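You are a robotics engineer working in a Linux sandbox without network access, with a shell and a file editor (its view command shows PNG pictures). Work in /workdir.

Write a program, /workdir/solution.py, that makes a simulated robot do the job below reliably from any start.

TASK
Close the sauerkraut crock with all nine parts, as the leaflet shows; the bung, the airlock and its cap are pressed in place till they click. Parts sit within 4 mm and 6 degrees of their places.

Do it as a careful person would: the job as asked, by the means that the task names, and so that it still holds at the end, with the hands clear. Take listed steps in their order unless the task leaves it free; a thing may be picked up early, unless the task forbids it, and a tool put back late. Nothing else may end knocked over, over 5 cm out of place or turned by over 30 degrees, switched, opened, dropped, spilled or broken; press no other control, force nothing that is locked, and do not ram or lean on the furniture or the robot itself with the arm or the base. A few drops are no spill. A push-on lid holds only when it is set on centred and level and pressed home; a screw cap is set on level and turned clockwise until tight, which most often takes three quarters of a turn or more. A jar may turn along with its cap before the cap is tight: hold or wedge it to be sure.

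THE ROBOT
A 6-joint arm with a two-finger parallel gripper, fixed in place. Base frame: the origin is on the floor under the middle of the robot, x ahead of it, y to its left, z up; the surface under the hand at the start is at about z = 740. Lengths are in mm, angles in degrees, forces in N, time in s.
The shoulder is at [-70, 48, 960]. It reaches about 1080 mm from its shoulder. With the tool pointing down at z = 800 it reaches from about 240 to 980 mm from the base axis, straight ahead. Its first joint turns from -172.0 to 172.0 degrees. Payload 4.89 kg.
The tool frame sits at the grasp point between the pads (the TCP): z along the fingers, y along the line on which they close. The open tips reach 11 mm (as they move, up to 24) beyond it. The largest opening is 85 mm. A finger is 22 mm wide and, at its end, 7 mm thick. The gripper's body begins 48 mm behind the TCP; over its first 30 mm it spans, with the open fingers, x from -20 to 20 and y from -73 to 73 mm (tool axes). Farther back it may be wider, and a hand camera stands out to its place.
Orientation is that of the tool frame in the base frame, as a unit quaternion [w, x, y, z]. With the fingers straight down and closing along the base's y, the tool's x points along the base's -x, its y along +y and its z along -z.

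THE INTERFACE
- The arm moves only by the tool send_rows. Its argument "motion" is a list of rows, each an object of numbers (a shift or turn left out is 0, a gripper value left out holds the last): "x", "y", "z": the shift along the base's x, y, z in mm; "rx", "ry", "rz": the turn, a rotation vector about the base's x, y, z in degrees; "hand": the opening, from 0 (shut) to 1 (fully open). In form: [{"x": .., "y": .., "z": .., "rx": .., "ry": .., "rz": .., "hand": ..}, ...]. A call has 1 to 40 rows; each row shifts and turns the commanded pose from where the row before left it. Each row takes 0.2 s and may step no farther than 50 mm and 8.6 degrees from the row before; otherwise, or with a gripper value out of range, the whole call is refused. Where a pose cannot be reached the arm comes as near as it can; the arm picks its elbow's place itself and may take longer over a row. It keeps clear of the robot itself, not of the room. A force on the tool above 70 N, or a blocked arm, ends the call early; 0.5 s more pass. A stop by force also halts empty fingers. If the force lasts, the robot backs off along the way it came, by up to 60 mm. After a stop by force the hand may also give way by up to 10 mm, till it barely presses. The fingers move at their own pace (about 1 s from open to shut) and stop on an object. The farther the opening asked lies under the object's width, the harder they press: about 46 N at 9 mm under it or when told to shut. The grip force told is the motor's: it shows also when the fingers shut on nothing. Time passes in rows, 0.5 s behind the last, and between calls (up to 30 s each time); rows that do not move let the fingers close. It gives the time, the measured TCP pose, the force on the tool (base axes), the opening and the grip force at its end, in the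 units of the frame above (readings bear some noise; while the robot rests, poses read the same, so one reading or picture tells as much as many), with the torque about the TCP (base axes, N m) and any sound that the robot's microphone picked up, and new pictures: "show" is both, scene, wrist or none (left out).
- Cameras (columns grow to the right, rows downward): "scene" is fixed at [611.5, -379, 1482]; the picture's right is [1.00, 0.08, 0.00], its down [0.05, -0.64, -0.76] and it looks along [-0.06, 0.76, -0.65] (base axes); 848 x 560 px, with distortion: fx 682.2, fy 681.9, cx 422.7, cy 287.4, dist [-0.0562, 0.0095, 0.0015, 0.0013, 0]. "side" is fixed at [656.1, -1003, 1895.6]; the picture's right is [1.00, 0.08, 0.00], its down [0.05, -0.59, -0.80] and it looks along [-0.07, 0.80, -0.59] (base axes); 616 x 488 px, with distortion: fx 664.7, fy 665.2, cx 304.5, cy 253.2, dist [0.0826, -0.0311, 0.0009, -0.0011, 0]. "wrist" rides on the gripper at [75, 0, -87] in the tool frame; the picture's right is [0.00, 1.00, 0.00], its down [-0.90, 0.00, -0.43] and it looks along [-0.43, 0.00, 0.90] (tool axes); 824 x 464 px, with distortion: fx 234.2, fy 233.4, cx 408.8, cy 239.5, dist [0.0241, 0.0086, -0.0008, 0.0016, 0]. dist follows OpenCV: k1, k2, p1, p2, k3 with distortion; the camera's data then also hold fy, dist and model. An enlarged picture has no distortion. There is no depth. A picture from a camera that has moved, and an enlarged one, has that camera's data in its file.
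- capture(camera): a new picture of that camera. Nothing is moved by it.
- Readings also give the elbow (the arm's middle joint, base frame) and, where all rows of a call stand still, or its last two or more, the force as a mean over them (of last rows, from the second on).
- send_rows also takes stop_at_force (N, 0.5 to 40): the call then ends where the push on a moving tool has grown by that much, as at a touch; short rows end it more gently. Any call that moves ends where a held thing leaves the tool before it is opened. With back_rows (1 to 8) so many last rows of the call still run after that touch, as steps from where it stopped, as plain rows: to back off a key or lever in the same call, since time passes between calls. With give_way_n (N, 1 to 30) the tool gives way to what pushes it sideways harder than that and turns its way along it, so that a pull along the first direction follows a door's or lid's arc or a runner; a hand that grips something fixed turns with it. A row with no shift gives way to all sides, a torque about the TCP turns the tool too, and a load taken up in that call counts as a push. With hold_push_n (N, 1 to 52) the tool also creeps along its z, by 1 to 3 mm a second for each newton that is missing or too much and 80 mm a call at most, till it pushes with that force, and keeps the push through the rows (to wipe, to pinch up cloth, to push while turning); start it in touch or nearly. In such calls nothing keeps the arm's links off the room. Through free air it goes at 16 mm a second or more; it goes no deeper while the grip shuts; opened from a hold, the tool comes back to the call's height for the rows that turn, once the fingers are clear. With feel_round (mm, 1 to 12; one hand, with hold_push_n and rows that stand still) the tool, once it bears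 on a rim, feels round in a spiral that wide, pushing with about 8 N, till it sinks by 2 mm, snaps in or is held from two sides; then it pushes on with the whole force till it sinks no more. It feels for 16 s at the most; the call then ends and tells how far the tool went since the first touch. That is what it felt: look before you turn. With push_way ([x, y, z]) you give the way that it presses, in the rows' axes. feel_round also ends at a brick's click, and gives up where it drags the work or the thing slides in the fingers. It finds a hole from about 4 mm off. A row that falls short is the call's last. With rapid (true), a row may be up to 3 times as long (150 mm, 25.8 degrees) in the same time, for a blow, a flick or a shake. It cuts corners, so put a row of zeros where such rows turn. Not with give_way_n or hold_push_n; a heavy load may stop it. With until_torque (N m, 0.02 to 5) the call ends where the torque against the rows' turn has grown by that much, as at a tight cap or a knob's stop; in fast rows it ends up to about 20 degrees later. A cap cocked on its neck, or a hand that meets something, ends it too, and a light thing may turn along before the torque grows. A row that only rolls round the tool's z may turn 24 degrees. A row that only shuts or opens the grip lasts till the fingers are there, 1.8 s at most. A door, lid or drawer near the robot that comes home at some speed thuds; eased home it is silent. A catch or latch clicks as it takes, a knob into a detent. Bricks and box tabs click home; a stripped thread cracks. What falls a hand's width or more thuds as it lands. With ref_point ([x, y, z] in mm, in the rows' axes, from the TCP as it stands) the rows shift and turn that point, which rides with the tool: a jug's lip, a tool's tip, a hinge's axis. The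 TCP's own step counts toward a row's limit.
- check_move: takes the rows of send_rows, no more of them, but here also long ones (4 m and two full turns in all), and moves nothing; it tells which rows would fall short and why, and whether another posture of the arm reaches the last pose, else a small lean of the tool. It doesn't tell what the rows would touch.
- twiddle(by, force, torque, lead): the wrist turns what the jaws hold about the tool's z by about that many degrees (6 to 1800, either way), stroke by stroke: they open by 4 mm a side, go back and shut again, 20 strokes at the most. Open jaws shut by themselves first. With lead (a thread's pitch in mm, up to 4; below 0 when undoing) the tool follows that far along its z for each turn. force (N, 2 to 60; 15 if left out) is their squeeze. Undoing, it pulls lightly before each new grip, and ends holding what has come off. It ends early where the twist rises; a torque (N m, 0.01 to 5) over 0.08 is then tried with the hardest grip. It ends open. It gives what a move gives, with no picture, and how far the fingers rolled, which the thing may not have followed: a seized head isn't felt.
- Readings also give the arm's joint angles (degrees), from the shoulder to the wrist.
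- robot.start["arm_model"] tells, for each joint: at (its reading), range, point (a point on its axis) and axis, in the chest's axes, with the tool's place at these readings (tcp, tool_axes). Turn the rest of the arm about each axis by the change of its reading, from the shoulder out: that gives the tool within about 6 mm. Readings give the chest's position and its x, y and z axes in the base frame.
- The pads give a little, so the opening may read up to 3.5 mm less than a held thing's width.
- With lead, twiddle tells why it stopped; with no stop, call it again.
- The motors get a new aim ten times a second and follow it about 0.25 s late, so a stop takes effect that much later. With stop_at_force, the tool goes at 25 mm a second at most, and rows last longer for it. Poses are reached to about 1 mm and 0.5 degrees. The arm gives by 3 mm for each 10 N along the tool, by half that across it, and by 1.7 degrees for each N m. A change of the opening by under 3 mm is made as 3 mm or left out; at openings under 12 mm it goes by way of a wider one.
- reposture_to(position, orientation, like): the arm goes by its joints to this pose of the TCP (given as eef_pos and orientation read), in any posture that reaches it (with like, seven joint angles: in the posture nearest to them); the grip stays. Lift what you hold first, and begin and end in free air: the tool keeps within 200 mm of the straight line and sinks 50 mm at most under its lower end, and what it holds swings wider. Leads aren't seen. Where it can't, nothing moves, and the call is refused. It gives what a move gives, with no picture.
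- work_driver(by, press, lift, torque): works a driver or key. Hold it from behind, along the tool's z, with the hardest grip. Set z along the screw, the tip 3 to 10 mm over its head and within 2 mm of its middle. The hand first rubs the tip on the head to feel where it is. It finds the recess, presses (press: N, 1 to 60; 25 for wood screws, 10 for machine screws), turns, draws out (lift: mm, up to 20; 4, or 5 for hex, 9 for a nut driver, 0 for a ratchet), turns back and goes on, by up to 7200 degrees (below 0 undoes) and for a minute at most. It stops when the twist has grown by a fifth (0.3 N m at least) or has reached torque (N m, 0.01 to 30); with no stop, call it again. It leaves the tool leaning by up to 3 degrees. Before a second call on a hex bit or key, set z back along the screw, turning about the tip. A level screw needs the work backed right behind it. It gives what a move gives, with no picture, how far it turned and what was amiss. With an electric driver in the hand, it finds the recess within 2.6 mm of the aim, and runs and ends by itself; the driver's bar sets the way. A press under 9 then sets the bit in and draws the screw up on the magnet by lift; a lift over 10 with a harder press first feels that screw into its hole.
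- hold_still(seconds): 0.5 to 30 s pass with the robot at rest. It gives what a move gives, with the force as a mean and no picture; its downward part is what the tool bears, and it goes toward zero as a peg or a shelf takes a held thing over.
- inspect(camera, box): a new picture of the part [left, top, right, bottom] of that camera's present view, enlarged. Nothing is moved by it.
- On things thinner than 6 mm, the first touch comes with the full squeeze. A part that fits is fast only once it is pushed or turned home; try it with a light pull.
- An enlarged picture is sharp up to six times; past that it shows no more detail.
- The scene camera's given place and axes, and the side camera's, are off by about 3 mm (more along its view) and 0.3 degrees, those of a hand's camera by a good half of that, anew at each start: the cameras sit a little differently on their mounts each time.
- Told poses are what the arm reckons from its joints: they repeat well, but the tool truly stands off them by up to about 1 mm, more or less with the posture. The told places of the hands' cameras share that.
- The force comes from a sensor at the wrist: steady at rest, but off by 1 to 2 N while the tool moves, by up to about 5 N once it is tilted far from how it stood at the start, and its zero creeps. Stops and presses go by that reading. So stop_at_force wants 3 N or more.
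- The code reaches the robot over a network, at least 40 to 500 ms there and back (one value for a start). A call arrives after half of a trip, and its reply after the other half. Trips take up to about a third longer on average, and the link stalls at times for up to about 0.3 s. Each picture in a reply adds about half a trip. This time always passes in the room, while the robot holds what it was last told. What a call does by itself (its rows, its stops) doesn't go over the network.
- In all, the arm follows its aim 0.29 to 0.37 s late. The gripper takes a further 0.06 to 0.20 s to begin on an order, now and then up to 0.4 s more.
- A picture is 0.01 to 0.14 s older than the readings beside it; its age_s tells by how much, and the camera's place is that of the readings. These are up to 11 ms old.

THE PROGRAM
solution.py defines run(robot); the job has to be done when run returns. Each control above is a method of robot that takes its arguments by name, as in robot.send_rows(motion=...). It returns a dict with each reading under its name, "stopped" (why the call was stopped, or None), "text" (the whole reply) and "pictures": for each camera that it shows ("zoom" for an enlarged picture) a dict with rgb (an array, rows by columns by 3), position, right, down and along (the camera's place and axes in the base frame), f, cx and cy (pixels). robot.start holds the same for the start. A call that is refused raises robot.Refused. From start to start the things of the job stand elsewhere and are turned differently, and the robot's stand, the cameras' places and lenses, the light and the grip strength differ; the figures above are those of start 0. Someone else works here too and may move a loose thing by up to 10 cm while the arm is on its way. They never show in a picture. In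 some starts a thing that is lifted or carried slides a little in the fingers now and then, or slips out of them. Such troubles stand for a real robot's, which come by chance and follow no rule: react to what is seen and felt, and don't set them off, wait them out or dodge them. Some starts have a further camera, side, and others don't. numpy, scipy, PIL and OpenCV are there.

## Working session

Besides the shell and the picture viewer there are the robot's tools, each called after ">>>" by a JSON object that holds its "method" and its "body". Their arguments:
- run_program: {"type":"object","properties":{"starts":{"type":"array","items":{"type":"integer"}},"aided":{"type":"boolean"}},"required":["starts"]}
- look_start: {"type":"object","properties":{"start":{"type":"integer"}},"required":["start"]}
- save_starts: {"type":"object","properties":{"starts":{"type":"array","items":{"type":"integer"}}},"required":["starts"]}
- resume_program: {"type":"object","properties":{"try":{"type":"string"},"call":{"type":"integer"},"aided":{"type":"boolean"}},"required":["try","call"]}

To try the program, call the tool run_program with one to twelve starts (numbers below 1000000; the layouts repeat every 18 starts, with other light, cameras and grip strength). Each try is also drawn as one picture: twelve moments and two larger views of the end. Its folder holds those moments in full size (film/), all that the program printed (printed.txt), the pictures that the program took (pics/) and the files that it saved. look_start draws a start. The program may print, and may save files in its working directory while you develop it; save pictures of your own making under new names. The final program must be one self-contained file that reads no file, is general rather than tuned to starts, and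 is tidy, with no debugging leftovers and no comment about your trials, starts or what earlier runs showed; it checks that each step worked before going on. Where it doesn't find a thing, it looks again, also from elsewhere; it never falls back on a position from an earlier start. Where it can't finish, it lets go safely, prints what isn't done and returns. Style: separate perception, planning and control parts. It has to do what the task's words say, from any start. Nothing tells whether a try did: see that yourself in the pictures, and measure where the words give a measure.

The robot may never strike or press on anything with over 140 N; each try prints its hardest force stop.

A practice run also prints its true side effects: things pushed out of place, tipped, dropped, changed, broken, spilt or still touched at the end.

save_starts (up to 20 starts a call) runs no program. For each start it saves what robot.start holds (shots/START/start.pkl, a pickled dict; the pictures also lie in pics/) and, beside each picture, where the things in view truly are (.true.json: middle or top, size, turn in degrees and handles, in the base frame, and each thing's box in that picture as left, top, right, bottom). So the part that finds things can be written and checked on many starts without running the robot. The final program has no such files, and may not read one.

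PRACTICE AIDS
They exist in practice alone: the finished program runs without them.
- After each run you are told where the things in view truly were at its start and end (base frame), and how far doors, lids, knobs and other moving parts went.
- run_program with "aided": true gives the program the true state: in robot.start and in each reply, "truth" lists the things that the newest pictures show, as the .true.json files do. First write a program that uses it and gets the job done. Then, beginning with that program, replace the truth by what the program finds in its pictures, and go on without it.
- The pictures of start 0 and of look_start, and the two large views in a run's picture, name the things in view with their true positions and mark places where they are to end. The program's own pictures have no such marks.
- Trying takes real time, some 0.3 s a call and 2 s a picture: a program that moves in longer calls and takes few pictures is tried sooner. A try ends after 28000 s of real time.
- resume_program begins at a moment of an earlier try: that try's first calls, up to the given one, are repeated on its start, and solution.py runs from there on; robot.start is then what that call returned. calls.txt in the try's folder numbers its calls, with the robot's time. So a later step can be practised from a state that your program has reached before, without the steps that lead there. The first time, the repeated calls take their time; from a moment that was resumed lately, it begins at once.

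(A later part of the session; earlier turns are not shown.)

>>> {"method": "run_program", "body": {"starts": [45,46,47,48,49,50,51,53]}}

```text
start 45: the program ran to its end; ended at 732 s after 371 calls; force stops 0; side effects: none; picture: runs/017_start45/film.png
truly, at the start (base frame, mm): sauerkraut crock middle [638.0, 424.0, 804.0], turned -139.0 degrees; press plate middle [550.0, 734.0, 770.0], turned -45.0 degrees; half-moon weight middle [441.0, 541.0, 768.0], turned -125.0 degrees; half-moon weight middle [472.0, 861.0, 769.0], turned -45.0 degrees; crock seal middle [378.0, 746.0, 757.0], turned -45.0 degrees; crock lid middle [814.0, 539.0, 770.0], turned -44.0 degrees; airlock float middle [832.0, 133.0, 757.0], turned 147.0 degrees; rubber bung middle [706.0, 237.0, 752.0], turned 97.0 degrees; airlock middle [867.0, 183.0, 770.0], turned -118.0 degrees; airlock cap middle [780.0, 195.0, 754.0], turned 162.0 degrees
truly, at the end (base frame, mm): sauerkraut crock middle [639.0, 424.0, 804.0], turned -139.0 degrees; press plate middle [638.0, 424.0, 825.0], turned -30.0 degrees; half-moon weight middle [661.0, 398.0, 830.0], turned -138.0 degrees; half-moon weight middle [615.0, 449.0, 830.0], turned 41.0 degrees; crock seal middle [639.0, 423.0, 857.0], turned -71.0 degrees; crock lid middle [638.0, 424.0, 874.0], turned -100.0 degrees; airlock float middle [639.0, 424.0, 929.0], turned -159.0 degrees; rubber bung middle [638.0, 424.0, 893.0], turned 153.0 degrees; airlock middle [638.0, 424.0, 919.0], turned -156.0 degrees; airlock cap middle [638.0, 424.0, 951.0], turned -160.0 degrees
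bung: the fingers didn't close on it as they should
bung: it isn't where it was; looking again
The crock is closed.

start 46: the program ran to its end; ended at 578 s after 339 calls; force stops 0; side effects: none; picture: runs/017_start46/film.png
truly, at the start (base frame, mm): sauerkraut crock middle [573.0, 499.0, 804.0], turned 65.0 degrees; press plate middle [515.0, 769.0, 770.0], turned -45.0 degrees; half-moon weight middle [419.0, 653.0, 769.0], turned -45.0 degrees; half-moon weight middle [437.0, 897.0, 769.0], turned -45.0 degrees; crock seal middle [343.0, 781.0, 757.0], turned -45.0 degrees; crock lid middle [896.0, 516.0, 768.0], turned -82.0 degrees; airlock float middle [728.0, 222.0, 757.0], turned -114.0 degrees; rubber bung middle [819.0, 242.0, 764.0], turned -145.0 degrees; airlock middle [640.0, 316.0, 758.0], turned -147.0 degrees; airlock cap middle [785.0, 300.0, 758.0], turned 61.0 degrees
truly, at the end (base frame, mm): sauerkraut crock middle [573.0, 499.0, 804.0], turned 65.0 degrees; press plate middle [573.0, 499.0, 825.0], turned -27.0 degrees; half-moon weight middle [541.0, 513.0, 830.0], turned 66.0 degrees; half-moon weight middle [605.0, 485.0, 830.0], turned -114.0 degrees; crock seal middle [573.0, 500.0, 857.0], turned -73.0 degrees; crock lid middle [573.0, 500.0, 874.0], turned -69.0 degrees; airlock float middle [573.0, 500.0, 929.0], turned -68.0 degrees; rubber bung middle [573.0, 500.0, 893.0], turned 160.0 degrees; airlock middle [573.0, 500.0, 919.0], turned 103.0 degrees; airlock cap middle [573.0, 500.0, 951.0], turned 105.0 degrees
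The crock is closed.

start 47: the program ran to its end; ended at 618 s after 345 calls; force stops 0; side effects: none; picture: runs/017_start47/film.png
truly, at the start (base frame, mm): sauerkraut crock middle [410.0, 387.0, 804.0], turned -52.0 degrees; press plate middle [373.0, 699.0, 770.0], turned -45.0 degrees; half-moon weight middle [235.0, 511.0, 765.0], turned 76.0 degrees; half-moon weight middle [296.0, 826.0, 769.0], turned -45.0 degrees; crock seal middle [155.0, 665.0, 757.0], turned -33.0 degrees; crock lid middle [729.0, 475.0, 768.0], turned 110.0 degrees; airlock float middle [502.0, 214.0, 757.0], turned -174.0 degrees; rubber bung middle [588.0, 332.0, 764.0], turned -83.0 degrees; airlock middle [707.0, 231.0, 772.0], turned 131.0 degrees; airlock cap middle [680.0, 127.0, 758.0], turned 128.0 degrees
truly, at the end (base frame, mm): sauerkraut crock middle [410.0, 388.0, 804.0], turned -52.0 degrees; press plate middle [411.0, 388.0, 825.0], turned -79.0 degrees; half-moon weight middle [383.0, 365.0, 830.0], turned 127.0 degrees; half-moon weight middle [439.0, 408.0, 830.0], turned -53.0 degrees; crock seal middle [410.0, 388.0, 857.0], turned -64.0 degrees; crock lid middle [411.0, 387.0, 874.0], turned 59.0 degrees; airlock float middle [412.0, 386.0, 929.0], turned -116.0 degrees; rubber bung middle [411.0, 387.0, 893.0], turned -52.0 degrees; airlock middle [411.0, 387.0, 919.0], turned 86.0 degrees; airlock cap middle [411.0, 387.0, 951.0], turned 129.0 degrees
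The crock is closed.

start 48: the program ran to its end; ended at 762 s after 365 calls; force stops 0; side effects: none; picture: runs/017_start48/film.png
truly, at the start (base frame, mm): sauerkraut crock middle [585.0, 293.0, 801.0], turned 116.0 degrees; press plate middle [550.0, 663.0, 770.0], turned -45.0 degrees; half-moon weight middle [463.0, 425.0, 765.0], turned -153.0 degrees; half-moon weight middle [472.0, 791.0, 769.0], turned -45.0 degrees; crock seal middle [301.0, 613.0, 757.0], turned 142.0 degrees; crock lid middle [853.0, 393.0, 770.0], turned -133.0 degrees; airlock float middle [903.0, 95.0, 750.0], turned -134.0 degrees; rubber bung middle [742.0, 122.0, 752.0], turned -132.0 degrees; airlock middle [868.0, 196.0, 770.0], turned -34.0 degrees; airlock cap middle [812.0, 94.0, 754.0], turned -78.0 degrees
truly, at the end (base frame, mm): sauerkraut crock middle [585.0, 292.0, 801.0], turned 116.0 degrees; press plate middle [582.0, 289.0, 821.0], turned -61.0 degrees; half-moon weight middle [548.0, 273.0, 822.0], turned 114.0 degrees; half-moon weight middle [613.0, 304.0, 830.0], turned -64.0 degrees; crock seal middle [580.0, 287.0, 854.0], turned 146.0 degrees; crock lid middle [579.0, 285.0, 870.0], turned -129.0 degrees; airlock float middle [573.0, 280.0, 925.0], turned -170.0 degrees; rubber bung middle [577.0, 284.0, 889.0], turned -104.0 degrees; airlock middle [575.0, 281.0, 915.0], turned 0.0 degrees; airlock cap middle [572.0, 279.0, 947.0], turned 23.0 degrees
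The crock is closed.

start 49: the program ran to its end; ended at 656 s after 357 calls; force stops 0; side effects: none; picture: runs/017_start49/film.png
truly, at the start (base frame, mm): sauerkraut crock middle [523.0, 453.0, 804.0], turned -45.0 degrees; press plate middle [444.0, 628.0, 770.0], turned -45.0 degrees; half-moon weight middle [439.0, 271.0, 757.0], turned 23.0 degrees; half-moon weight middle [366.0, 755.0, 769.0], turned -45.0 degrees; crock seal middle [272.0, 640.0, 757.0], turned -45.0 degrees; crock lid middle [826.0, 367.0, 768.0], turned 81.0 degrees; airlock float middle [679.0, 204.0, 769.0], turned 131.0 degrees; rubber bung middle [763.0, 76.0, 764.0], turned -137.0 degrees; airlock middle [647.0, 66.0, 758.0], turned 107.0 degrees; airlock cap middle [573.0, 197.0, 756.0], turned 101.0 degrees; green work board middle [544.0, 431.0, 754.0], turned -45.0 degrees; crock leaflet middle [579.0, 735.0, 873.0], turned -45.0 degrees
truly, at the end (base frame, mm): sauerkraut crock middle [523.0, 453.0, 804.0], turned -45.0 degrees; press plate middle [523.0, 453.0, 825.0], turned -32.0 degrees; half-moon weight middle [499.0, 427.0, 830.0], turned 135.0 degrees; half-moon weight middle [548.0, 479.0, 830.0], turned -45.0 degrees; crock seal middle [523.0, 453.0, 857.0], turned -87.0 degrees; crock lid middle [523.0, 453.0, 874.0], turned 147.0 degrees; airlock float middle [522.0, 454.0, 929.0], turned 120.0 degrees; rubber bung middle [523.0, 453.0, 893.0], turned -18.0 degrees; airlock middle [523.0, 453.0, 919.0], turned -167.0 degrees; airlock cap middle [523.0, 453.0, 951.0], turned 79.0 degrees; green work board middle [544.0, 431.0, 754.0], turned -45.0 degrees; crock leaflet middle [579.0, 735.0, 873.0], turned -45.0 degrees
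bung: stopped in row 13: the held thing left the tool; the commanded pose is now the measured one
The crock is closed.

start 50: the program ran to its end; ended at 729 s after 341 calls; force stops 0; side effects: none; picture: runs/017_start50/film.png
truly, at the start (base frame, mm): sauerkraut crock middle [599.0, 402.0, 804.0], turned -144.0 degrees; press plate middle [550.0, 734.0, 770.0], turned -45.0 degrees; half-moon weight middle [480.0, 582.0, 769.0], turned -176.0 degrees; half-moon weight middle [472.0, 861.0, 769.0], turned -45.0 degrees; crock seal middle [378.0, 746.0, 757.0], turned -45.0 degrees; crock lid middle [907.0, 477.0, 770.0], turned -105.0 degrees; airlock float middle [936.0, 201.0, 757.0], turned -152.0 degrees; rubber bung middle [801.0, 274.0, 764.0], turned 104.0 degrees; airlock middle [763.0, 157.0, 758.0], turned -92.0 degrees; airlock cap middle [833.0, 335.0, 758.0], turned 106.0 degrees
truly, at the end (base frame, mm): sauerkraut crock middle [599.0, 403.0, 804.0], turned -144.0 degrees; press plate middle [598.0, 405.0, 825.0], turned -89.0 degrees; half-moon weight middle [618.0, 377.0, 830.0], turned -144.0 degrees; half-moon weight middle [576.0, 432.0, 830.0], turned 38.0 degrees; crock seal middle [600.0, 403.0, 857.0], turned -44.0 degrees; crock lid middle [599.0, 402.0, 874.0], turned -175.0 degrees; airlock float middle [599.0, 401.0, 929.0], turned -143.0 degrees; rubber bung middle [599.0, 402.0, 893.0], turned 136.0 degrees; airlock middle [599.0, 402.0, 919.0], turned 163.0 degrees; airlock cap middle [599.0, 402.0, 951.0], turned 91.0 degrees
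The crock is closed.

start 51: the program ran to its end; ended at 572 s after 349 calls; force stops 0; side effects: none; picture: runs/017_start51/film.png
truly, at the start (base frame, mm): sauerkraut crock middle [559.0, 629.0, 804.0], turned -45.0 degrees; press plate middle [479.0, 805.0, 770.0], turned -45.0 degrees; half-moon weight middle [382.0, 565.0, 764.0], turned -167.0 degrees; half-moon weight middle [402.0, 932.0, 769.0], turned -45.0 degrees; crock seal middle [308.0, 817.0, 757.0], turned -45.0 degrees; crock lid middle [820.0, 532.0, 770.0], turned 23.0 degrees; airlock float middle [648.0, 303.0, 751.0], turned -52.0 degrees; rubber bung middle [669.0, 414.0, 764.0], turned -112.0 degrees; airlock middle [831.0, 308.0, 786.0], turned -45.0 degrees; airlock cap middle [735.0, 245.0, 755.0], turned 58.0 degrees
truly, at the end (base frame, mm): sauerkraut crock middle [559.0, 629.0, 804.0], turned -45.0 degrees; press plate middle [559.0, 630.0, 825.0], turned -76.0 degrees; half-moon weight middle [534.0, 603.0, 830.0], turned 135.0 degrees; half-moon weight middle [584.0, 655.0, 830.0], turned -44.0 degrees; crock seal middle [559.0, 630.0, 857.0], turned -61.0 degrees; crock lid middle [558.0, 629.0, 874.0], turned 23.0 degrees; airlock float middle [558.0, 629.0, 929.0], turned -56.0 degrees; rubber bung middle [558.0, 629.0, 893.0], turned -95.0 degrees; airlock middle [558.0, 629.0, 919.0], turned -63.0 degrees; airlock cap middle [558.0, 629.0, 951.0], turned 146.0 degrees
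The crock is closed.

start 53: the program ran to its end; ended at 733 s after 367 calls; force stops 0; side effects: none; picture: runs/017_start53/film.png
truly, at the start (base frame, mm): sauerkraut crock middle [488.0, 559.0, 804.0], turned -45.0 degrees; press plate middle [409.0, 734.0, 770.0], turned -45.0 degrees; half-moon weight middle [308.0, 466.0, 763.0], turned -140.0 degrees; half-moon weight middle [331.0, 861.0, 769.0], turned -45.0 degrees; crock seal middle [237.0, 746.0, 757.0], turned -45.0 degrees; crock lid middle [766.0, 456.0, 770.0], turned -70.0 degrees; airlock float middle [815.0, 219.0, 751.0], turned 43.0 degrees; rubber bung middle [712.0, 129.0, 752.0], turned 128.0 degrees; airlock middle [566.0, 180.0, 758.0], turned 108.0 degrees; airlock cap middle [500.0, 175.0, 746.0], turned 154.0 degrees; green work board middle [509.0, 538.0, 754.0], turned -45.0 degrees
truly, at the end (base frame, mm): sauerkraut crock middle [488.0, 559.0, 804.0], turned -45.0 degrees; press plate middle [488.0, 559.0, 825.0], turned -32.0 degrees; half-moon weight middle [463.0, 534.0, 830.0], turned 135.0 degrees; half-moon weight middle [513.0, 584.0, 830.0], turned -45.0 degrees; crock seal middle [488.0, 559.0, 857.0], turned -45.0 degrees; crock lid middle [489.0, 560.0, 874.0], turned -99.0 degrees; airlock float middle [491.0, 561.0, 929.0], turned 113.0 degrees; rubber bung middle [489.0, 560.0, 893.0], turned 176.0 degrees; airlock middle [489.0, 560.0, 919.0], turned -48.0 degrees; airlock cap middle [489.0, 560.0, 951.0], turned -163.0 degrees; green work board middle [509.0, 538.0, 754.0], turned -45.0 degrees
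lid: stopped in row 5: the held thing left the tool; the commanded pose is now the measured one
The crock is closed.
```

View /workdir/runs/017_start48/film.png

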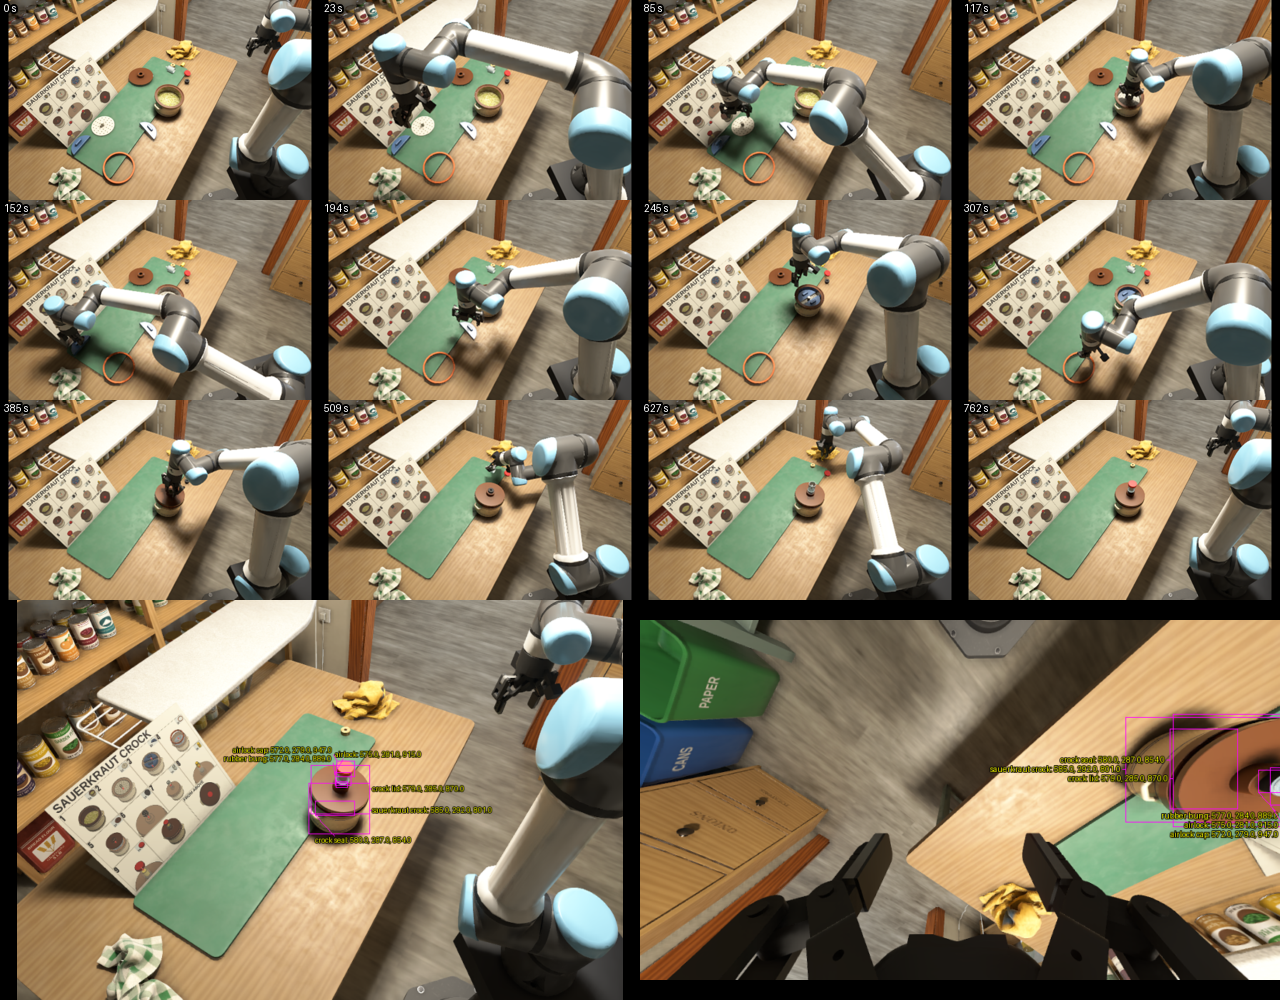

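```bash
cd /workdir; cp solution.py /tmp/sol_017.py; ls runs/017_start53; for d in runs/017*; do echo $d; grep -h "=>" $d/log.txt | awk '{$1="";printf "%s;",$0} END {print ""}' | sed 's/True//g; s/  */ /g'; tail -1 $d/log.txt; done
```

```text
calls.txt
film
film.png
log.pkl
log.txt
pics
printed.txt
solution.py
runs/017_start45
 plate [0.5 0.4 0.1]; weight 1 [1.4 0.1 0.4]; weight 2 [ 0.5 -0.5 1. ]; weight 1 [ 1.9 -1.6 0.2]; weight 1 [ 1.9 -1.5 0.3]; seal [0.6 0.2 0.1]; lid [0. 0.3 0.1]; bung [0.1 4.7 0.2]; bung [0.1 0. 0. ]; airlock [0.3 1.3 0.3]; airlock [ 0.2 -0.6 0.4]; float [1. 1. 0.1]; cap [ 0.6 -0. 0.7]; cap [ 0.7 -1.3 0.7];
end cpu 67.80 MB 398
runs/017_start46
 plate [0.1 0.6 0.1]; weight 1 [0.5 0.3 0.4]; weight 2 [ 0.7 -0.3 0.3]; weight 1 [ 0.4 -0.6 0.9]; weight 1 [ 0.5 -0.6 1. ]; seal [1. 0. 0.2]; lid [0.5 0.2 0.4]; bung [0.1 5.1 0.1]; bung [ 0.1 -0.2 0. ]; airlock [0.2 0.8 0.4]; airlock [ 0.5 -0.7 0.6]; float [0.3 0.6 0.1]; cap [0.2 0.3 0.4]; cap [ 0.1 -0.9 0.4];
end cpu 89.55 MB 386
runs/017_start47
 plate [0.6 0.7 0.2]; weight 1 [ 0.9 -0.2 0.4]; weight 2 [0.9 0.3 0.5]; weight 1 [ 0.6 -0.5 0.5]; weight 1 [ 0.6 -0.4 0.3]; seal [ 0.1 -0.1 0.1]; lid [1.2 0.3 0.5]; bung [0.2 5.7 0.3]; bung [ 0.1 -0. 0.1]; airlock [0.3 0.4 0.1]; airlock [ 0.4 -0.8 0.6]; float [1.4 0.9 0.1]; cap [0.6 0.1 0.4]; cap [ 0.7 -1. 0.5];
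end cpu 65.65 MB 446
runs/017_start48
 plate [0.5 0.6 0.2]; weight 1 [ 0.2 -0.1 0.2]; weight 2 [ 1.4 -1.2 1.9]; weight 1 [1.9 2.6 0.9]; weight 1 [0.1 0. 0.9]; seal [0.4 0.6 0.5]; lid [0.4 0.9 0.4]; bung [0.2 5.3 0.2]; bung [ 0.1 -0.2 0.1]; airlock [0.4 1.2 0.1]; airlock [ 0.1 -0.6 0.3]; float [1.3 0. 0. ]; cap [0.6 0.1 0.6]; cap [ 0.9 -1.1 0.8];
end cpu 81.83 MB 435
runs/017_start49
 plate [1.5 0.3 0.4]; weight 1 [0.6 0. 0.7]; weight 2 [ 0.2 -0.2 1.7]; weight 1 [ 0.6 -0.2 0.7]; weight 1 [ 0.6 -0.2 0.7]; seal [ 0.5 -0.2 0.6]; lid [ 0.6 -0.1 0.8]; bung [0.2 5.2 0.3]; bung [ 0.1 -0.3 0.1]; airlock [0.2 0.7 0.2]; airlock [1.3 0. 0.3]; float [0.9 0.4 0.1]; cap [ 0.8 -0. 0.7]; cap [ 1.4 -1.4 1.1];
end cpu 101.08 MB 451
runs/017_start50
 plate [0.6 0.2 0.2]; weight 1 [1.1 0.2 0.9]; weight 2 [ 0.3 -0.3 0.3]; weight 1 [ 0.5 -1. 0.6]; weight 1 [ 0.5 -1. 0.6]; seal [1. 0. 0.2]; lid [1.6 0.1 0.4]; bung [0.2 5.3 0.1]; bung [ 0.1 -0.2 0. ]; airlock [0.4 0.8 0.7]; airlock [ 0.6 -1.3 0.5]; float [0.4 0.3 0.1]; cap [0.4 0.2 0.4]; cap [ 0.1 -1. 0.5];
end cpu 78.25 MB 402
runs/017_start51
 plate [0.9 0.1 0.3]; weight 1 [ 0.7 -0.4 0.4]; weight 2 [0.3 0.1 0.4]; weight 1 [ 0.6 -0.2 0.2]; weight 1 [ 0.7 -0.2 0.3]; seal [ 0.2 -0. 0.4]; lid [0.4 0.4 0.4]; bung [0.1 4.8 0.3]; bung [ 0.1 -0.3 0. ]; airlock [1.5 1.2 0.6]; airlock [0.8 0.1 0.3]; float [0.4 0.2 0.2]; cap [0.6 0.6 0.5]; cap [ 0.8 -0.8 0.8];
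end cpu 83.38 MB 419
runs/017_start53
 plate [0.9 0.7 0.5]; weight 1 [0.3 0.3 0.4]; weight 2 [ 0.4 -0.5 0.5]; weight 1 [0.5 0.3 0.7]; weight 1 [0.6 0.2 0.6]; seal [ 0.3 -0.2 0.2]; lid [0.5 0.6 0.3]; bung [0.1 5.2 0.2]; bung [ 0.1 -0.4 0.2]; airlock [0.8 0.9 0.7]; airlock [ 0.6 -0.4 0.7]; float [2.8 0.6 0.1]; cap [0.4 0.2 0.5]; cap [ 1. -1.3 0.9];
end cpu 106.66 MB 431
```

>>> {"method": "run_program", "body": {"starts": [36,37,38,39,40,41,43,44]}}

```text
start 36: the program ran to its end; ended at 922 s after 554 calls; force stops 0; side effects: none; picture: runs/018_start36/film.png
truly, at the start (base frame, mm): sauerkraut crock middle [521.0, 354.0, 800.0], turned -143.0 degrees; press plate middle [515.0, 699.0, 770.0], turned -45.0 degrees; half-moon weight middle [603.0, 550.0, 769.0], turned -11.0 degrees; half-moon weight middle [391.0, 814.0, 769.0], turned 80.0 degrees; crock seal middle [348.0, 595.0, 757.0], turned -172.0 degrees; crock lid middle [948.0, 345.0, 770.0], turned -25.0 degrees; airlock float middle [658.0, 289.0, 769.0], turned -153.0 degrees; rubber bung middle [852.0, 128.0, 752.0], turned -116.0 degrees; airlock middle [702.0, 332.0, 770.0], turned 140.0 degrees; airlock cap middle [740.0, 153.0, 752.0], turned -73.0 degrees; green work board middle [615.0, 502.0, 754.0], turned -45.0 degrees
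truly, at the end (base frame, mm): sauerkraut crock middle [520.0, 354.0, 800.0], turned -143.0 degrees; press plate middle [517.0, 350.0, 821.0], turned -54.0 degrees; half-moon weight middle [538.0, 323.0, 825.0], turned -143.0 degrees; half-moon weight middle [495.0, 378.0, 826.0], turned 37.0 degrees; crock seal middle [515.0, 349.0, 853.0], turned 97.0 degrees; crock lid middle [515.0, 348.0, 870.0], turned -14.0 degrees; airlock float middle [658.0, 289.0, 769.0], turned -153.0 degrees; rubber bung middle [514.0, 346.0, 889.0], turned -4.0 degrees; airlock middle [511.0, 343.0, 923.0], turned 116.0 degrees; airlock cap middle [740.0, 153.0, 752.0], turned -73.0 degrees; green work board middle [615.0, 502.0, 754.0], turned -45.0 degrees
airlock: it sits badly
airlock: it sits badly
airlock: it sits badly
airlock: it sits badly
airlock: it sits badly
airlock: it sits badly
airlock: it sits badly
airlock: it sits badly
Stopping: gave up on the airlock.
Not done: airlock, float, cap.

start 37: the program ran to its end; ended at 643 s after 356 calls; force stops 0; side effects: none; picture: runs/018_start37/film.png
truly, at the start (base frame, mm): sauerkraut crock middle [523.0, 523.0, 804.0], turned -45.0 degrees; press plate middle [444.0, 699.0, 770.0], turned -45.0 degrees; half-moon weight middle [379.0, 481.0, 769.0], turned -55.0 degrees; half-moon weight middle [366.0, 826.0, 769.0], turned -45.0 degrees; crock seal middle [218.0, 653.0, 757.0], turned -122.0 degrees; crock lid middle [775.0, 468.0, 770.0], turned -126.0 degrees; airlock float middle [597.0, 219.0, 757.0], turned 94.0 degrees; rubber bung middle [768.0, 153.0, 764.0], turned 113.0 degrees; airlock middle [683.0, 219.0, 770.0], turned -139.0 degrees; airlock cap middle [637.0, 265.0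, 758.0], turned 166.0 degrees; green work board middle [544.0, 502.0, 754.0], turned -45.0 degrees
truly, at the end (base frame, mm): sauerkraut crock middle [523.0, 523.0, 804.0], turned -45.0 degrees; press plate middle [523.0, 523.0, 825.0], turned -19.0 degrees; half-moon weight middle [499.0, 498.0, 830.0], turned 135.0 degrees; half-moon weight middle [548.0, 549.0, 830.0], turned -44.0 degrees; crock seal middle [524.0, 524.0, 857.0], turned -170.0 degrees; crock lid middle [524.0, 524.0, 874.0], turned -39.0 degrees; airlock float middle [525.0, 525.0, 929.0], turned 179.0 degrees; rubber bung middle [524.0, 524.0, 893.0], turned 110.0 degrees; airlock middle [524.0, 524.0, 919.0], turned -27.0 degrees; airlock cap middle [524.0, 524.0, 951.0], turned -147.0 degrees; green work board middle [544.0, 502.0, 754.0], turned -45.0 degrees
The crock is closed.

start 38: the program ran to its end; ended at 698 s after 366 calls; force stops 0; side effects: none; picture: runs/018_start38/film.png
truly, at the start (base frame, mm): sauerkraut crock middle [417.0, 559.0, 804.0], turned -45.0 degrees; press plate middle [338.0, 734.0, 770.0], turned -45.0 degrees; half-moon weight middle [265.0, 446.0, 763.0], turned 29.0 degrees; half-moon weight middle [260.0, 861.0, 769.0], turned -45.0 degrees; crock seal middle [166.0, 746.0, 757.0], turned -45.0 degrees; crock lid middle [691.0, 431.0, 770.0], turned -106.0 degrees; airlock float middle [483.0, 243.0, 757.0], turned 15.0 degrees; rubber bung middle [661.0, 149.0, 754.0], turned -139.0 degrees; airlock middle [568.0, 345.0, 770.0], turned -66.0 degrees; airlock cap middle [594.0, 188.0, 758.0], turned 20.0 degrees; green work board middle [438.0, 537.0, 754.0], turned -45.0 degrees; crock leaflet middle [474.0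, 841.0, 873.0], turned -45.0 degrees
truly, at the end (base frame, mm): sauerkraut crock middle [417.0, 559.0, 804.0], turned -45.0 degrees; press plate middle [418.0, 559.0, 825.0], turned -53.0 degrees; half-moon weight middle [443.0, 584.0, 830.0], turned -46.0 degrees; half-moon weight middle [392.0, 535.0, 830.0], turned 134.0 degrees; crock seal middle [418.0, 560.0, 857.0], turned -1.0 degrees; crock lid middle [417.0, 559.0, 874.0], turned -126.0 degrees; airlock float middle [418.0, 560.0, 929.0], turned 31.0 degrees; rubber bung middle [417.0, 559.0, 893.0], turned 154.0 degrees; airlock middle [417.0, 559.0, 919.0], turned 97.0 degrees; airlock cap middle [417.0, 559.0, 951.0], turned 86.0 degrees; green work board middle [438.0, 537.0, 754.0], turned -45.0 degrees; crock leaflet middle [474.0, 841.0, 873.0], turned -45.0 degrees
plate: the fingers didn't close on it as they should
plate: it isn't where it was; looking again
The crock is closed.

start 39: the program ran to its end; ended at 695 s after 367 calls; force stops 1, the hardest at 70 N; side effects: none; picture: runs/018_start39/film.png
truly, at the start (base frame, mm): sauerkraut crock middle [597.0, 550.0, 804.0], turned 87.0 degrees; press plate middle [515.0, 769.0, 770.0], turned -45.0 degrees; half-moon weight middle [363.0, 550.0, 762.0], turned -134.0 degrees; half-moon weight middle [437.0, 897.0, 769.0], turned -45.0 degrees; crock seal middle [343.0, 781.0, 757.0], turned -45.0 degrees; crock lid middle [896.0, 373.0, 770.0], turned -68.0 degrees; airlock float middle [687.0, 391.0, 769.0], turned -106.0 degrees; rubber bung middle [820.0, 262.0, 764.0], turned 139.0 degrees; airlock middle [763.0, 126.0, 758.0], turned 67.0 degrees; airlock cap middle [622.0, 303.0, 746.0],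 turned 33.0 degrees
truly, at the end (base frame, mm): sauerkraut crock middle [597.0, 550.0, 804.0], turned 87.0 degrees; press plate middle [597.0, 550.0, 825.0], turned -61.0 degrees; half-moon weight middle [632.0, 548.0, 830.0], turned -93.0 degrees; half-moon weight middle [561.0, 552.0, 830.0], turned 87.0 degrees; crock seal middle [597.0, 550.0, 857.0], turned -70.0 degrees; crock lid middle [598.0, 550.0, 874.0], turned -149.0 degrees; airlock float middle [597.0, 549.0, 929.0], turned -18.0 degrees; rubber bung middle [598.0, 550.0, 893.0], turned 167.0 degrees; airlock middle [598.0, 550.0, 919.0], turned 20.0 degrees; airlock cap middle [598.0, 550.0, 951.0], turned 69.0 degrees
plate: the fingers didn't close on it as they should
plate: it isn't where it was; looking again
The crock is closed.

start 40: the program ran to its end; ended at 665 s after 365 calls; force stops 1, the hardest at 70 N; side effects: none; picture: runs/018_start40/film.png
truly, at the start (base frame, mm): sauerkraut crock middle [459.0, 271.0, 800.0], turned 58.0 degrees; press plate middle [556.0, 476.0, 770.0], turned 68.0 degrees; half-moon weight middle [375.0, 450.0, 769.0], turned 130.0 degrees; half-moon weight middle [402.0, 720.0, 769.0], turned -45.0 degrees; crock seal middle [308.0, 605.0, 757.0], turned -45.0 degrees; crock lid middle [762.0, 342.0, 770.0], turned 167.0 degrees; airlock float middle [672.0, 214.0, 769.0], turned -109.0 degrees; rubber bung middle [706.0, 33.0, 752.0], turned 41.0 degrees; airlock middle [688.0, 101.0, 770.0], turned -88.0 degrees; airlock cap middle [791.0, 44.0, 758.0], turned 72.0 degrees
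truly, at the end (base frame, mm): sauerkraut crock middle [459.0, 271.0, 800.0], turned 58.0 degrees; press plate middle [457.0, 268.0, 821.0], turned 102.0 degrees; half-moon weight middle [424.0, 286.0, 825.0], turned 58.0 degrees; half-moon weight middle [485.0, 249.0, 827.0], turned -121.0 degrees; crock seal middle [456.0, 267.0, 853.0], turned -59.0 degrees; crock lid middle [453.0, 265.0, 870.0], turned 77.0 degrees; airlock float middle [447.0, 260.0, 924.0], turned -105.0 degrees; rubber bung middle [452.0, 264.0, 889.0], turned 76.0 degrees; airlock middle [450.0, 261.0, 915.0], turned -152.0 degrees; airlock cap middle [447.0, 259.0, 946.0], turned 136.0 degrees
lid: stopped in row 4: the held thing left the tool; the commanded pose is now the measured one
airlock: it isn't where it was; looking again
The crock is closed.

start 41: the program ran to its end; ended at 872 s after 417 calls; force stops 0; side effects: none; picture: runs/018_start41/film.png
truly, at the start (base frame, mm): sauerkraut crock middle [531.0, 473.0, 804.0], turned -29.0 degrees; press plate middle [479.0, 734.0, 770.0], turned -45.0 degrees; half-moon weight middle [384.0, 617.0, 769.0], turned -45.0 degrees; half-moon weight middle [402.0, 861.0, 769.0], turned -45.0 degrees; crock seal middle [308.0, 746.0, 757.0], turned -45.0 degrees; crock lid middle [872.0, 449.0, 770.0], turned -16.0 degrees; airlock float middle [668.0, 191.0, 757.0], turned -13.0 degrees; rubber bung middle [644.0, 255.0, 752.0], turned -147.0 degrees; airlock middle [708.0, 350.0, 770.0], turned 5.0 degrees; airlock cap middle [616.0, 111.0, 746.0], turned 23.0 degrees; green work board middle [580.0, 537.0, 754.0], turned -45.0 degrees
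truly, at the end (base frame, mm): sauerkraut crock middle [531.0, 473.0, 804.0], turned -29.0 degrees; press plate middle [531.0, 473.0, 825.0], turned -63.0 degrees; half-moon weight middle [549.0, 504.0, 830.0], turned -30.0 degrees; half-moon weight middle [514.0, 443.0, 830.0], turned 151.0 degrees; crock seal middle [531.0, 474.0, 857.0], turned -103.0 degrees; crock lid middle [531.0, 474.0, 874.0], turned 157.0 degrees; airlock float middle [531.0, 473.0, 929.0], turned 23.0 degrees; rubber bung middle [531.0, 474.0, 893.0], turned -92.0 degrees; airlock middle [531.0, 474.0, 919.0], turned 99.0 degrees; airlock cap middle [531.0, 474.0, 951.0], turned 102.0 degrees; green work board middle [580.0, 537.0, 754.0], turned -45.0 degrees
weight 1: the fingers didn't close on it as they should
weight 1: it isn't where it was; looking again
lid: stopped in row 3: the held thing left the tool; the commanded pose is now the measured one
float: stopped in row 5: the held thing left the tool; the commanded pose is now the measured one
cap: stopped in row 11: the held thing left the tool; the commanded pose is now the measured one
The crock is closed.

start 43: the program ran to its end; ended at 587 s after 328 calls; force stops 0; side effects: none; picture: runs/018_start43/film.png
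truly, at the start (base frame, mm): sauerkraut crock middle [446.0, 391.0, 803.0], turned 131.0 degrees; press plate middle [539.0, 567.0, 770.0], turned 69.0 degrees; half-moon weight middle [346.0, 581.0, 769.0], turned 46.0 degrees; half-moon weight middle [331.0, 861.0, 769.0], turned -45.0 degrees; crock seal middle [237.0, 746.0, 757.0], turned -45.0 degrees; crock lid middle [802.0, 421.0, 770.0], turned -70.0 degrees; airlock float middle [605.0, 200.0, 757.0], turned -175.0 degrees; rubber bung middle [631.0, 261.0, 764.0], turned 116.0 degrees; airlock middle [657.0, 355.0, 770.0], turned 150.0 degrees; airlock cap middle [492.0, 221.0, 746.0], turned -55.0 degrees; green work board middle [509.0, 538.0, 754.0], turned -45.0 degrees
truly, at the end (base frame, mm): sauerkraut crock middle [445.0, 390.0, 803.0], turned 131.0 degrees; press plate middle [441.0, 386.0, 823.0], turned 93.0 degrees; half-moon weight middle [466.0, 408.0, 834.0], turned -49.0 degrees; half-moon weight middle [415.0, 362.0, 823.0], turned 131.0 degrees; crock seal middle [439.0, 383.0, 856.0], turned 157.0 degrees; crock lid middle [435.0, 380.0, 872.0], turned -73.0 degrees; airlock float middle [428.0, 372.0, 926.0], turned 172.0 degrees; rubber bung middle [433.0, 378.0, 891.0], turned 144.0 degrees; airlock middle [430.0, 375.0, 916.0], turned -25.0 degrees; airlock cap middle [426.0, 371.0, 948.0], turned -28.0 degrees; green work board middle [509.0, 538.0, 754.0], turned -45.0 degrees
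The crock is closed.

start 44: the program ran to its end; ended at 651 s after 337 calls; force stops 0; side effects: none; picture: runs/018_start44/film.png
truly, at the start (base frame, mm): sauerkraut crock middle [505.0, 315.0, 802.0], turned 35.0 degrees; press plate middle [515.0, 628.0, 770.0], turned -45.0 degrees; half-moon weight middle [357.0, 419.0, 762.0], turned 28.0 degrees; half-moon weight middle [437.0, 755.0, 769.0], turned -45.0 degrees; crock seal middle [343.0, 640.0, 757.0], turned -45.0 degrees; crock lid middle [846.0, 357.0, 770.0], turned -16.0 degrees; airlock float middle [898.0, 101.0, 757.0], turned -44.0 degrees; rubber bung middle [681.0, 223.0, 764.0], turned -18.0 degrees; airlock middle [867.0, 58.0, 758.0], turned -33.0 degrees; airlock cap middle [643.0, 78.0, 746.0], turned -170.0 degrees
truly, at the end (base frame, mm): sauerkraut crock middle [504.0, 315.0, 802.0], turned 35.0 degrees; press plate middle [501.0, 313.0, 822.0], turned -69.0 degrees; half-moon weight middle [480.0, 340.0, 828.0], turned 36.0 degrees; half-moon weight middle [522.0, 284.0, 826.0], turned -144.0 degrees; crock seal middle [499.0, 310.0, 855.0], turned -73.0 degrees; crock lid middle [497.0, 309.0, 871.0], turned -26.0 degrees; airlock float middle [898.0, 101.0, 757.0], turned -44.0 degrees; rubber bung middle [832.0, 224.0, 77.0], turned -159.0 degrees; airlock middle [867.0, 58.0, 758.0], turned -33.0 degrees; airlock cap middle [643.0, 78.0, 746.0], turned -170.0 degrees
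weight 1: the fingers met something
bung: it isn't in its seat
bung: it isn't where it was; looking again
bung: it isn't where it was
bung: it isn't where it was; looking again
bung: it isn't where it was
bung: it isn't where it was; looking again
bung: it isn't where it was
bung: it isn't where it was; looking again
bung: it isn't where it was
bung: it isn't where it was; looking again
bung: it isn't where it was
bung: it isn't where it was; looking again
bung: it isn't where it was
bung: it isn't where it was; looking again
bung: it isn't where it was
Stopping: gave up on the bung.
Not done: bung, airlock, float, cap.
```

```bash
cd /workdir; cat lg.sh; ./lg.sh runs/018_start44 "^put bung" 42 | cut -c1-220
```

```text
#!/bin/bash
# lg.sh RUN from-regex [nlines]
grep -v "^see_at\|^transfer\|^confirm\|rows 3 \[ *-\?0\.[0-9]* *-\?[01]\.[0-9]* *-\?[01]\.[0-9]* *\]" $(ls -d runs/$1 runs/$1* 2>/dev/null | head -1)/log.txt | sed 's/stop_at_force/saf/; s/array//' | awk -v r="$2" '$0~r{p=1} p' | cut -c1-190 | head -${3:-60}grep: /log.txt: No such file or directory
```

```bash
cd /workdir && ./lg.sh runs/018_start36 "^put airlock" 70 | cut -c1-200
```

```text
grep: /log.txt: No such file or directory
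```

```bash
cd /workdir && ./lg.sh 018_start44 "^put bung" 42 | cut -c1-220
```

```text
put bung [call 182, cpu 81]
line_up bung [call 182, cpu 81]
   #183 t314.3 rows 14 [-191.7   78.1  103.7]   -> [489.3 300.8 953.5] F [ 0.1  0.6 -0.8] w 25.50 14.30  
  fit70 fit_body other v [71, 72] 0.79 [0.82, 0.76] mid [502.8 312.8 820.2] tilt 8.4 yaw 36.2 moved [ 0.  -0.2 -0.1] 0.0deg
  fit71 fit_body lid v [71, 72] 0.80 [0.82, 0.78] mid [497.5 308.1 871.4] tilt 8.0 yaw -75.0 moved [ 0. -0. -0.] 0.0deg
  fit72 fit_body bung v [71, 72] 0.70 [0.74, 0.66] mid [492.1 303.3 927.8] tilt 8.3 yaw -75.2 moved [ 0.2 -0.1  0.1] 0.1deg
   #186 t316.6 rows 4 [  1.6   1.2 -18.3]   -> [490.8 301.5 935.1] F [-0.1  0.2 -0.3] w 29.10 31.30  
   #189 t322.8 rows 27 [  2.8   2.7 -25.8]  {'saf': 4} -> [492.4 302.5 924.4] F [ 0.1 -0.2  0.8] w 29.60 33.50 TOUCH 
   #190 t324.1 rows 3 [ 0.3  0.2 -2.5]   -> [492.6 302.6 924. ] F [-0.5 -2.5  5.4] w 29.60 33.70  
   #191 t325.4 rows 3 [ 0.3  0.  -2.5]   -> [492.4 302.7 923.2] F [-1.  -0.5  8.9] w 29.60 33.70  
   #192 t326.8 rows 3 [ 0.3  0.3 -2.5]   -> [492.8 303.  922.3] F [-3.8 -3.  13.2] w 29.60 33.90  
   #194 t329.6 rows 4 [-0.6 -0.5  5.7]   -> [492.6 302.9 922.6] F [-0.1  0.1  4.5] w 29.60 33.40  
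   #196 t332.3 rows 2 [0. 0. 0.] hand 39.0  -> [492.5 302.8 922.5] F [0.1 0.7 0.5] w 38.70 0.10  {'heard': 'thud'}
   #197 t333.6 rows 3 [-1.9 -1.6 17.8]   -> [489.7 301.3 940.8] F [-0.2  0.8 -1. ] w 38.70 0.10  {'heard': 'thud, thud, thud, thud'}
   #198 t335.3 rows 5 [-4.1 -4.5 46.8]   -> [486.1 296.5 987.2] F [-0.1  0.4 -0.7] w 38.70 0.10  
   #199 t337.3 rows 2 [0. 0. 0.] hand 85.0  -> [486.2 296.5 987.2] F [ 0.1  0.4 -0.9] w 85.30 0.00  
secure bung [call 199, cpu 82]
  fit73 fit_body other v [73, 74] 0.79 [0.85, 0.74] mid [502.7 312.4 820.2] tilt 8.3 yaw 36.2 moved [-0.1 -0.4  0.1] 0.1deg
  fit74 fit_body lid v [73, 74] 0.81 [0.84, 0.78] mid [497.4 307.8 871.5] tilt 7.9 yaw -75.0 moved [-0. -0.  0.] 0.0deg
  fit75 fit_body bung v [73, 74] 0.17 [0.2, 0.14] mid [495.5 306.  892. ] tilt 8.5 yaw -75.3 moved [ 0.3  1.1 -5.8] 0.7deg
  fit76 fit_body bung v [73, 74] 0.20 [0.22, 0.18] mid [495.  311.8 880.6] tilt 5.6 yaw -75.9 moved [ -0.2   7.  -17.2] 10.3deg
   => bung False [0.6 8.1 0.1]
TROUBLE in secure it isn't in its seat
PRINT bung: it isn't in its seat
recover it isn't in its seat [call 201, cpu 83]
   #202 t339.4 rows 2 [0. 0. 0.] hand 85.0  -> [486.2 296.5 987.2] F [ 0.1  0.4 -0.8] w 85.30 0.20  
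fetch bung [call 202, cpu 83]
study bung [call 202, cpu 83]
   #203 t341.7 rows 7 [ 15.  -14.1  16.2]   -> [ 500.4  282.8 1004. ] F [ 0.1  0.  -0.5] w 85.30 0.00  
  fit77 recognise bung v [75, 76] 0.28 [0.23, 0.34] mid [494.2 298.9 887.3] tilt 75.3 yaw 26.1 
TROUBLE in study it isn't where it was
PRINT bung: it isn't where it was; looking again
search bung [call 205, cpu 84]
   #206 t346.1 rows 9 [-12.6  49.6  54.8]   -> [ 488.1  331.8 1058.3] F [ 0.5 -0.5 -0.1] w 85.30 0.00  
spot bung [call 208, cpu 84]
overviews [call 208, cpu 89]
   #209 t356.2 rows 22 [-68.2 243.8  57.7]   -> [ 420.5  575.  1116.3] F [ 0.2 -0.5 -0.2] w 85.30 0.00  
   #213 t360.1 rows 12 [ 155.2 -154.8   -0.3]   -> [ 576.1  420.7 1116.4] F [ 0.4 -0.1 -0.4] w 85.30 0.10  
   #217 t363.9 rows 12 [ 155.3 -155.9   -0.4]   -> [ 731.3  264.3 1115.5] F [ 0.1 -0.1 -0.3] w 85.30 0.10  
   #221 t367.7 rows 12 [  73.  -202.8  -24.6]   -> [ 804.1   61.9 1091.1] F [-0.1  0.7 -0.5] w 85.30 0.20  
spot bung [call 224, cpu 90]
  fit78 find bung v 12 0.36 [0.36] mid [156.9 867.4 754.4] tilt 71.2 yaw -6.0 
```

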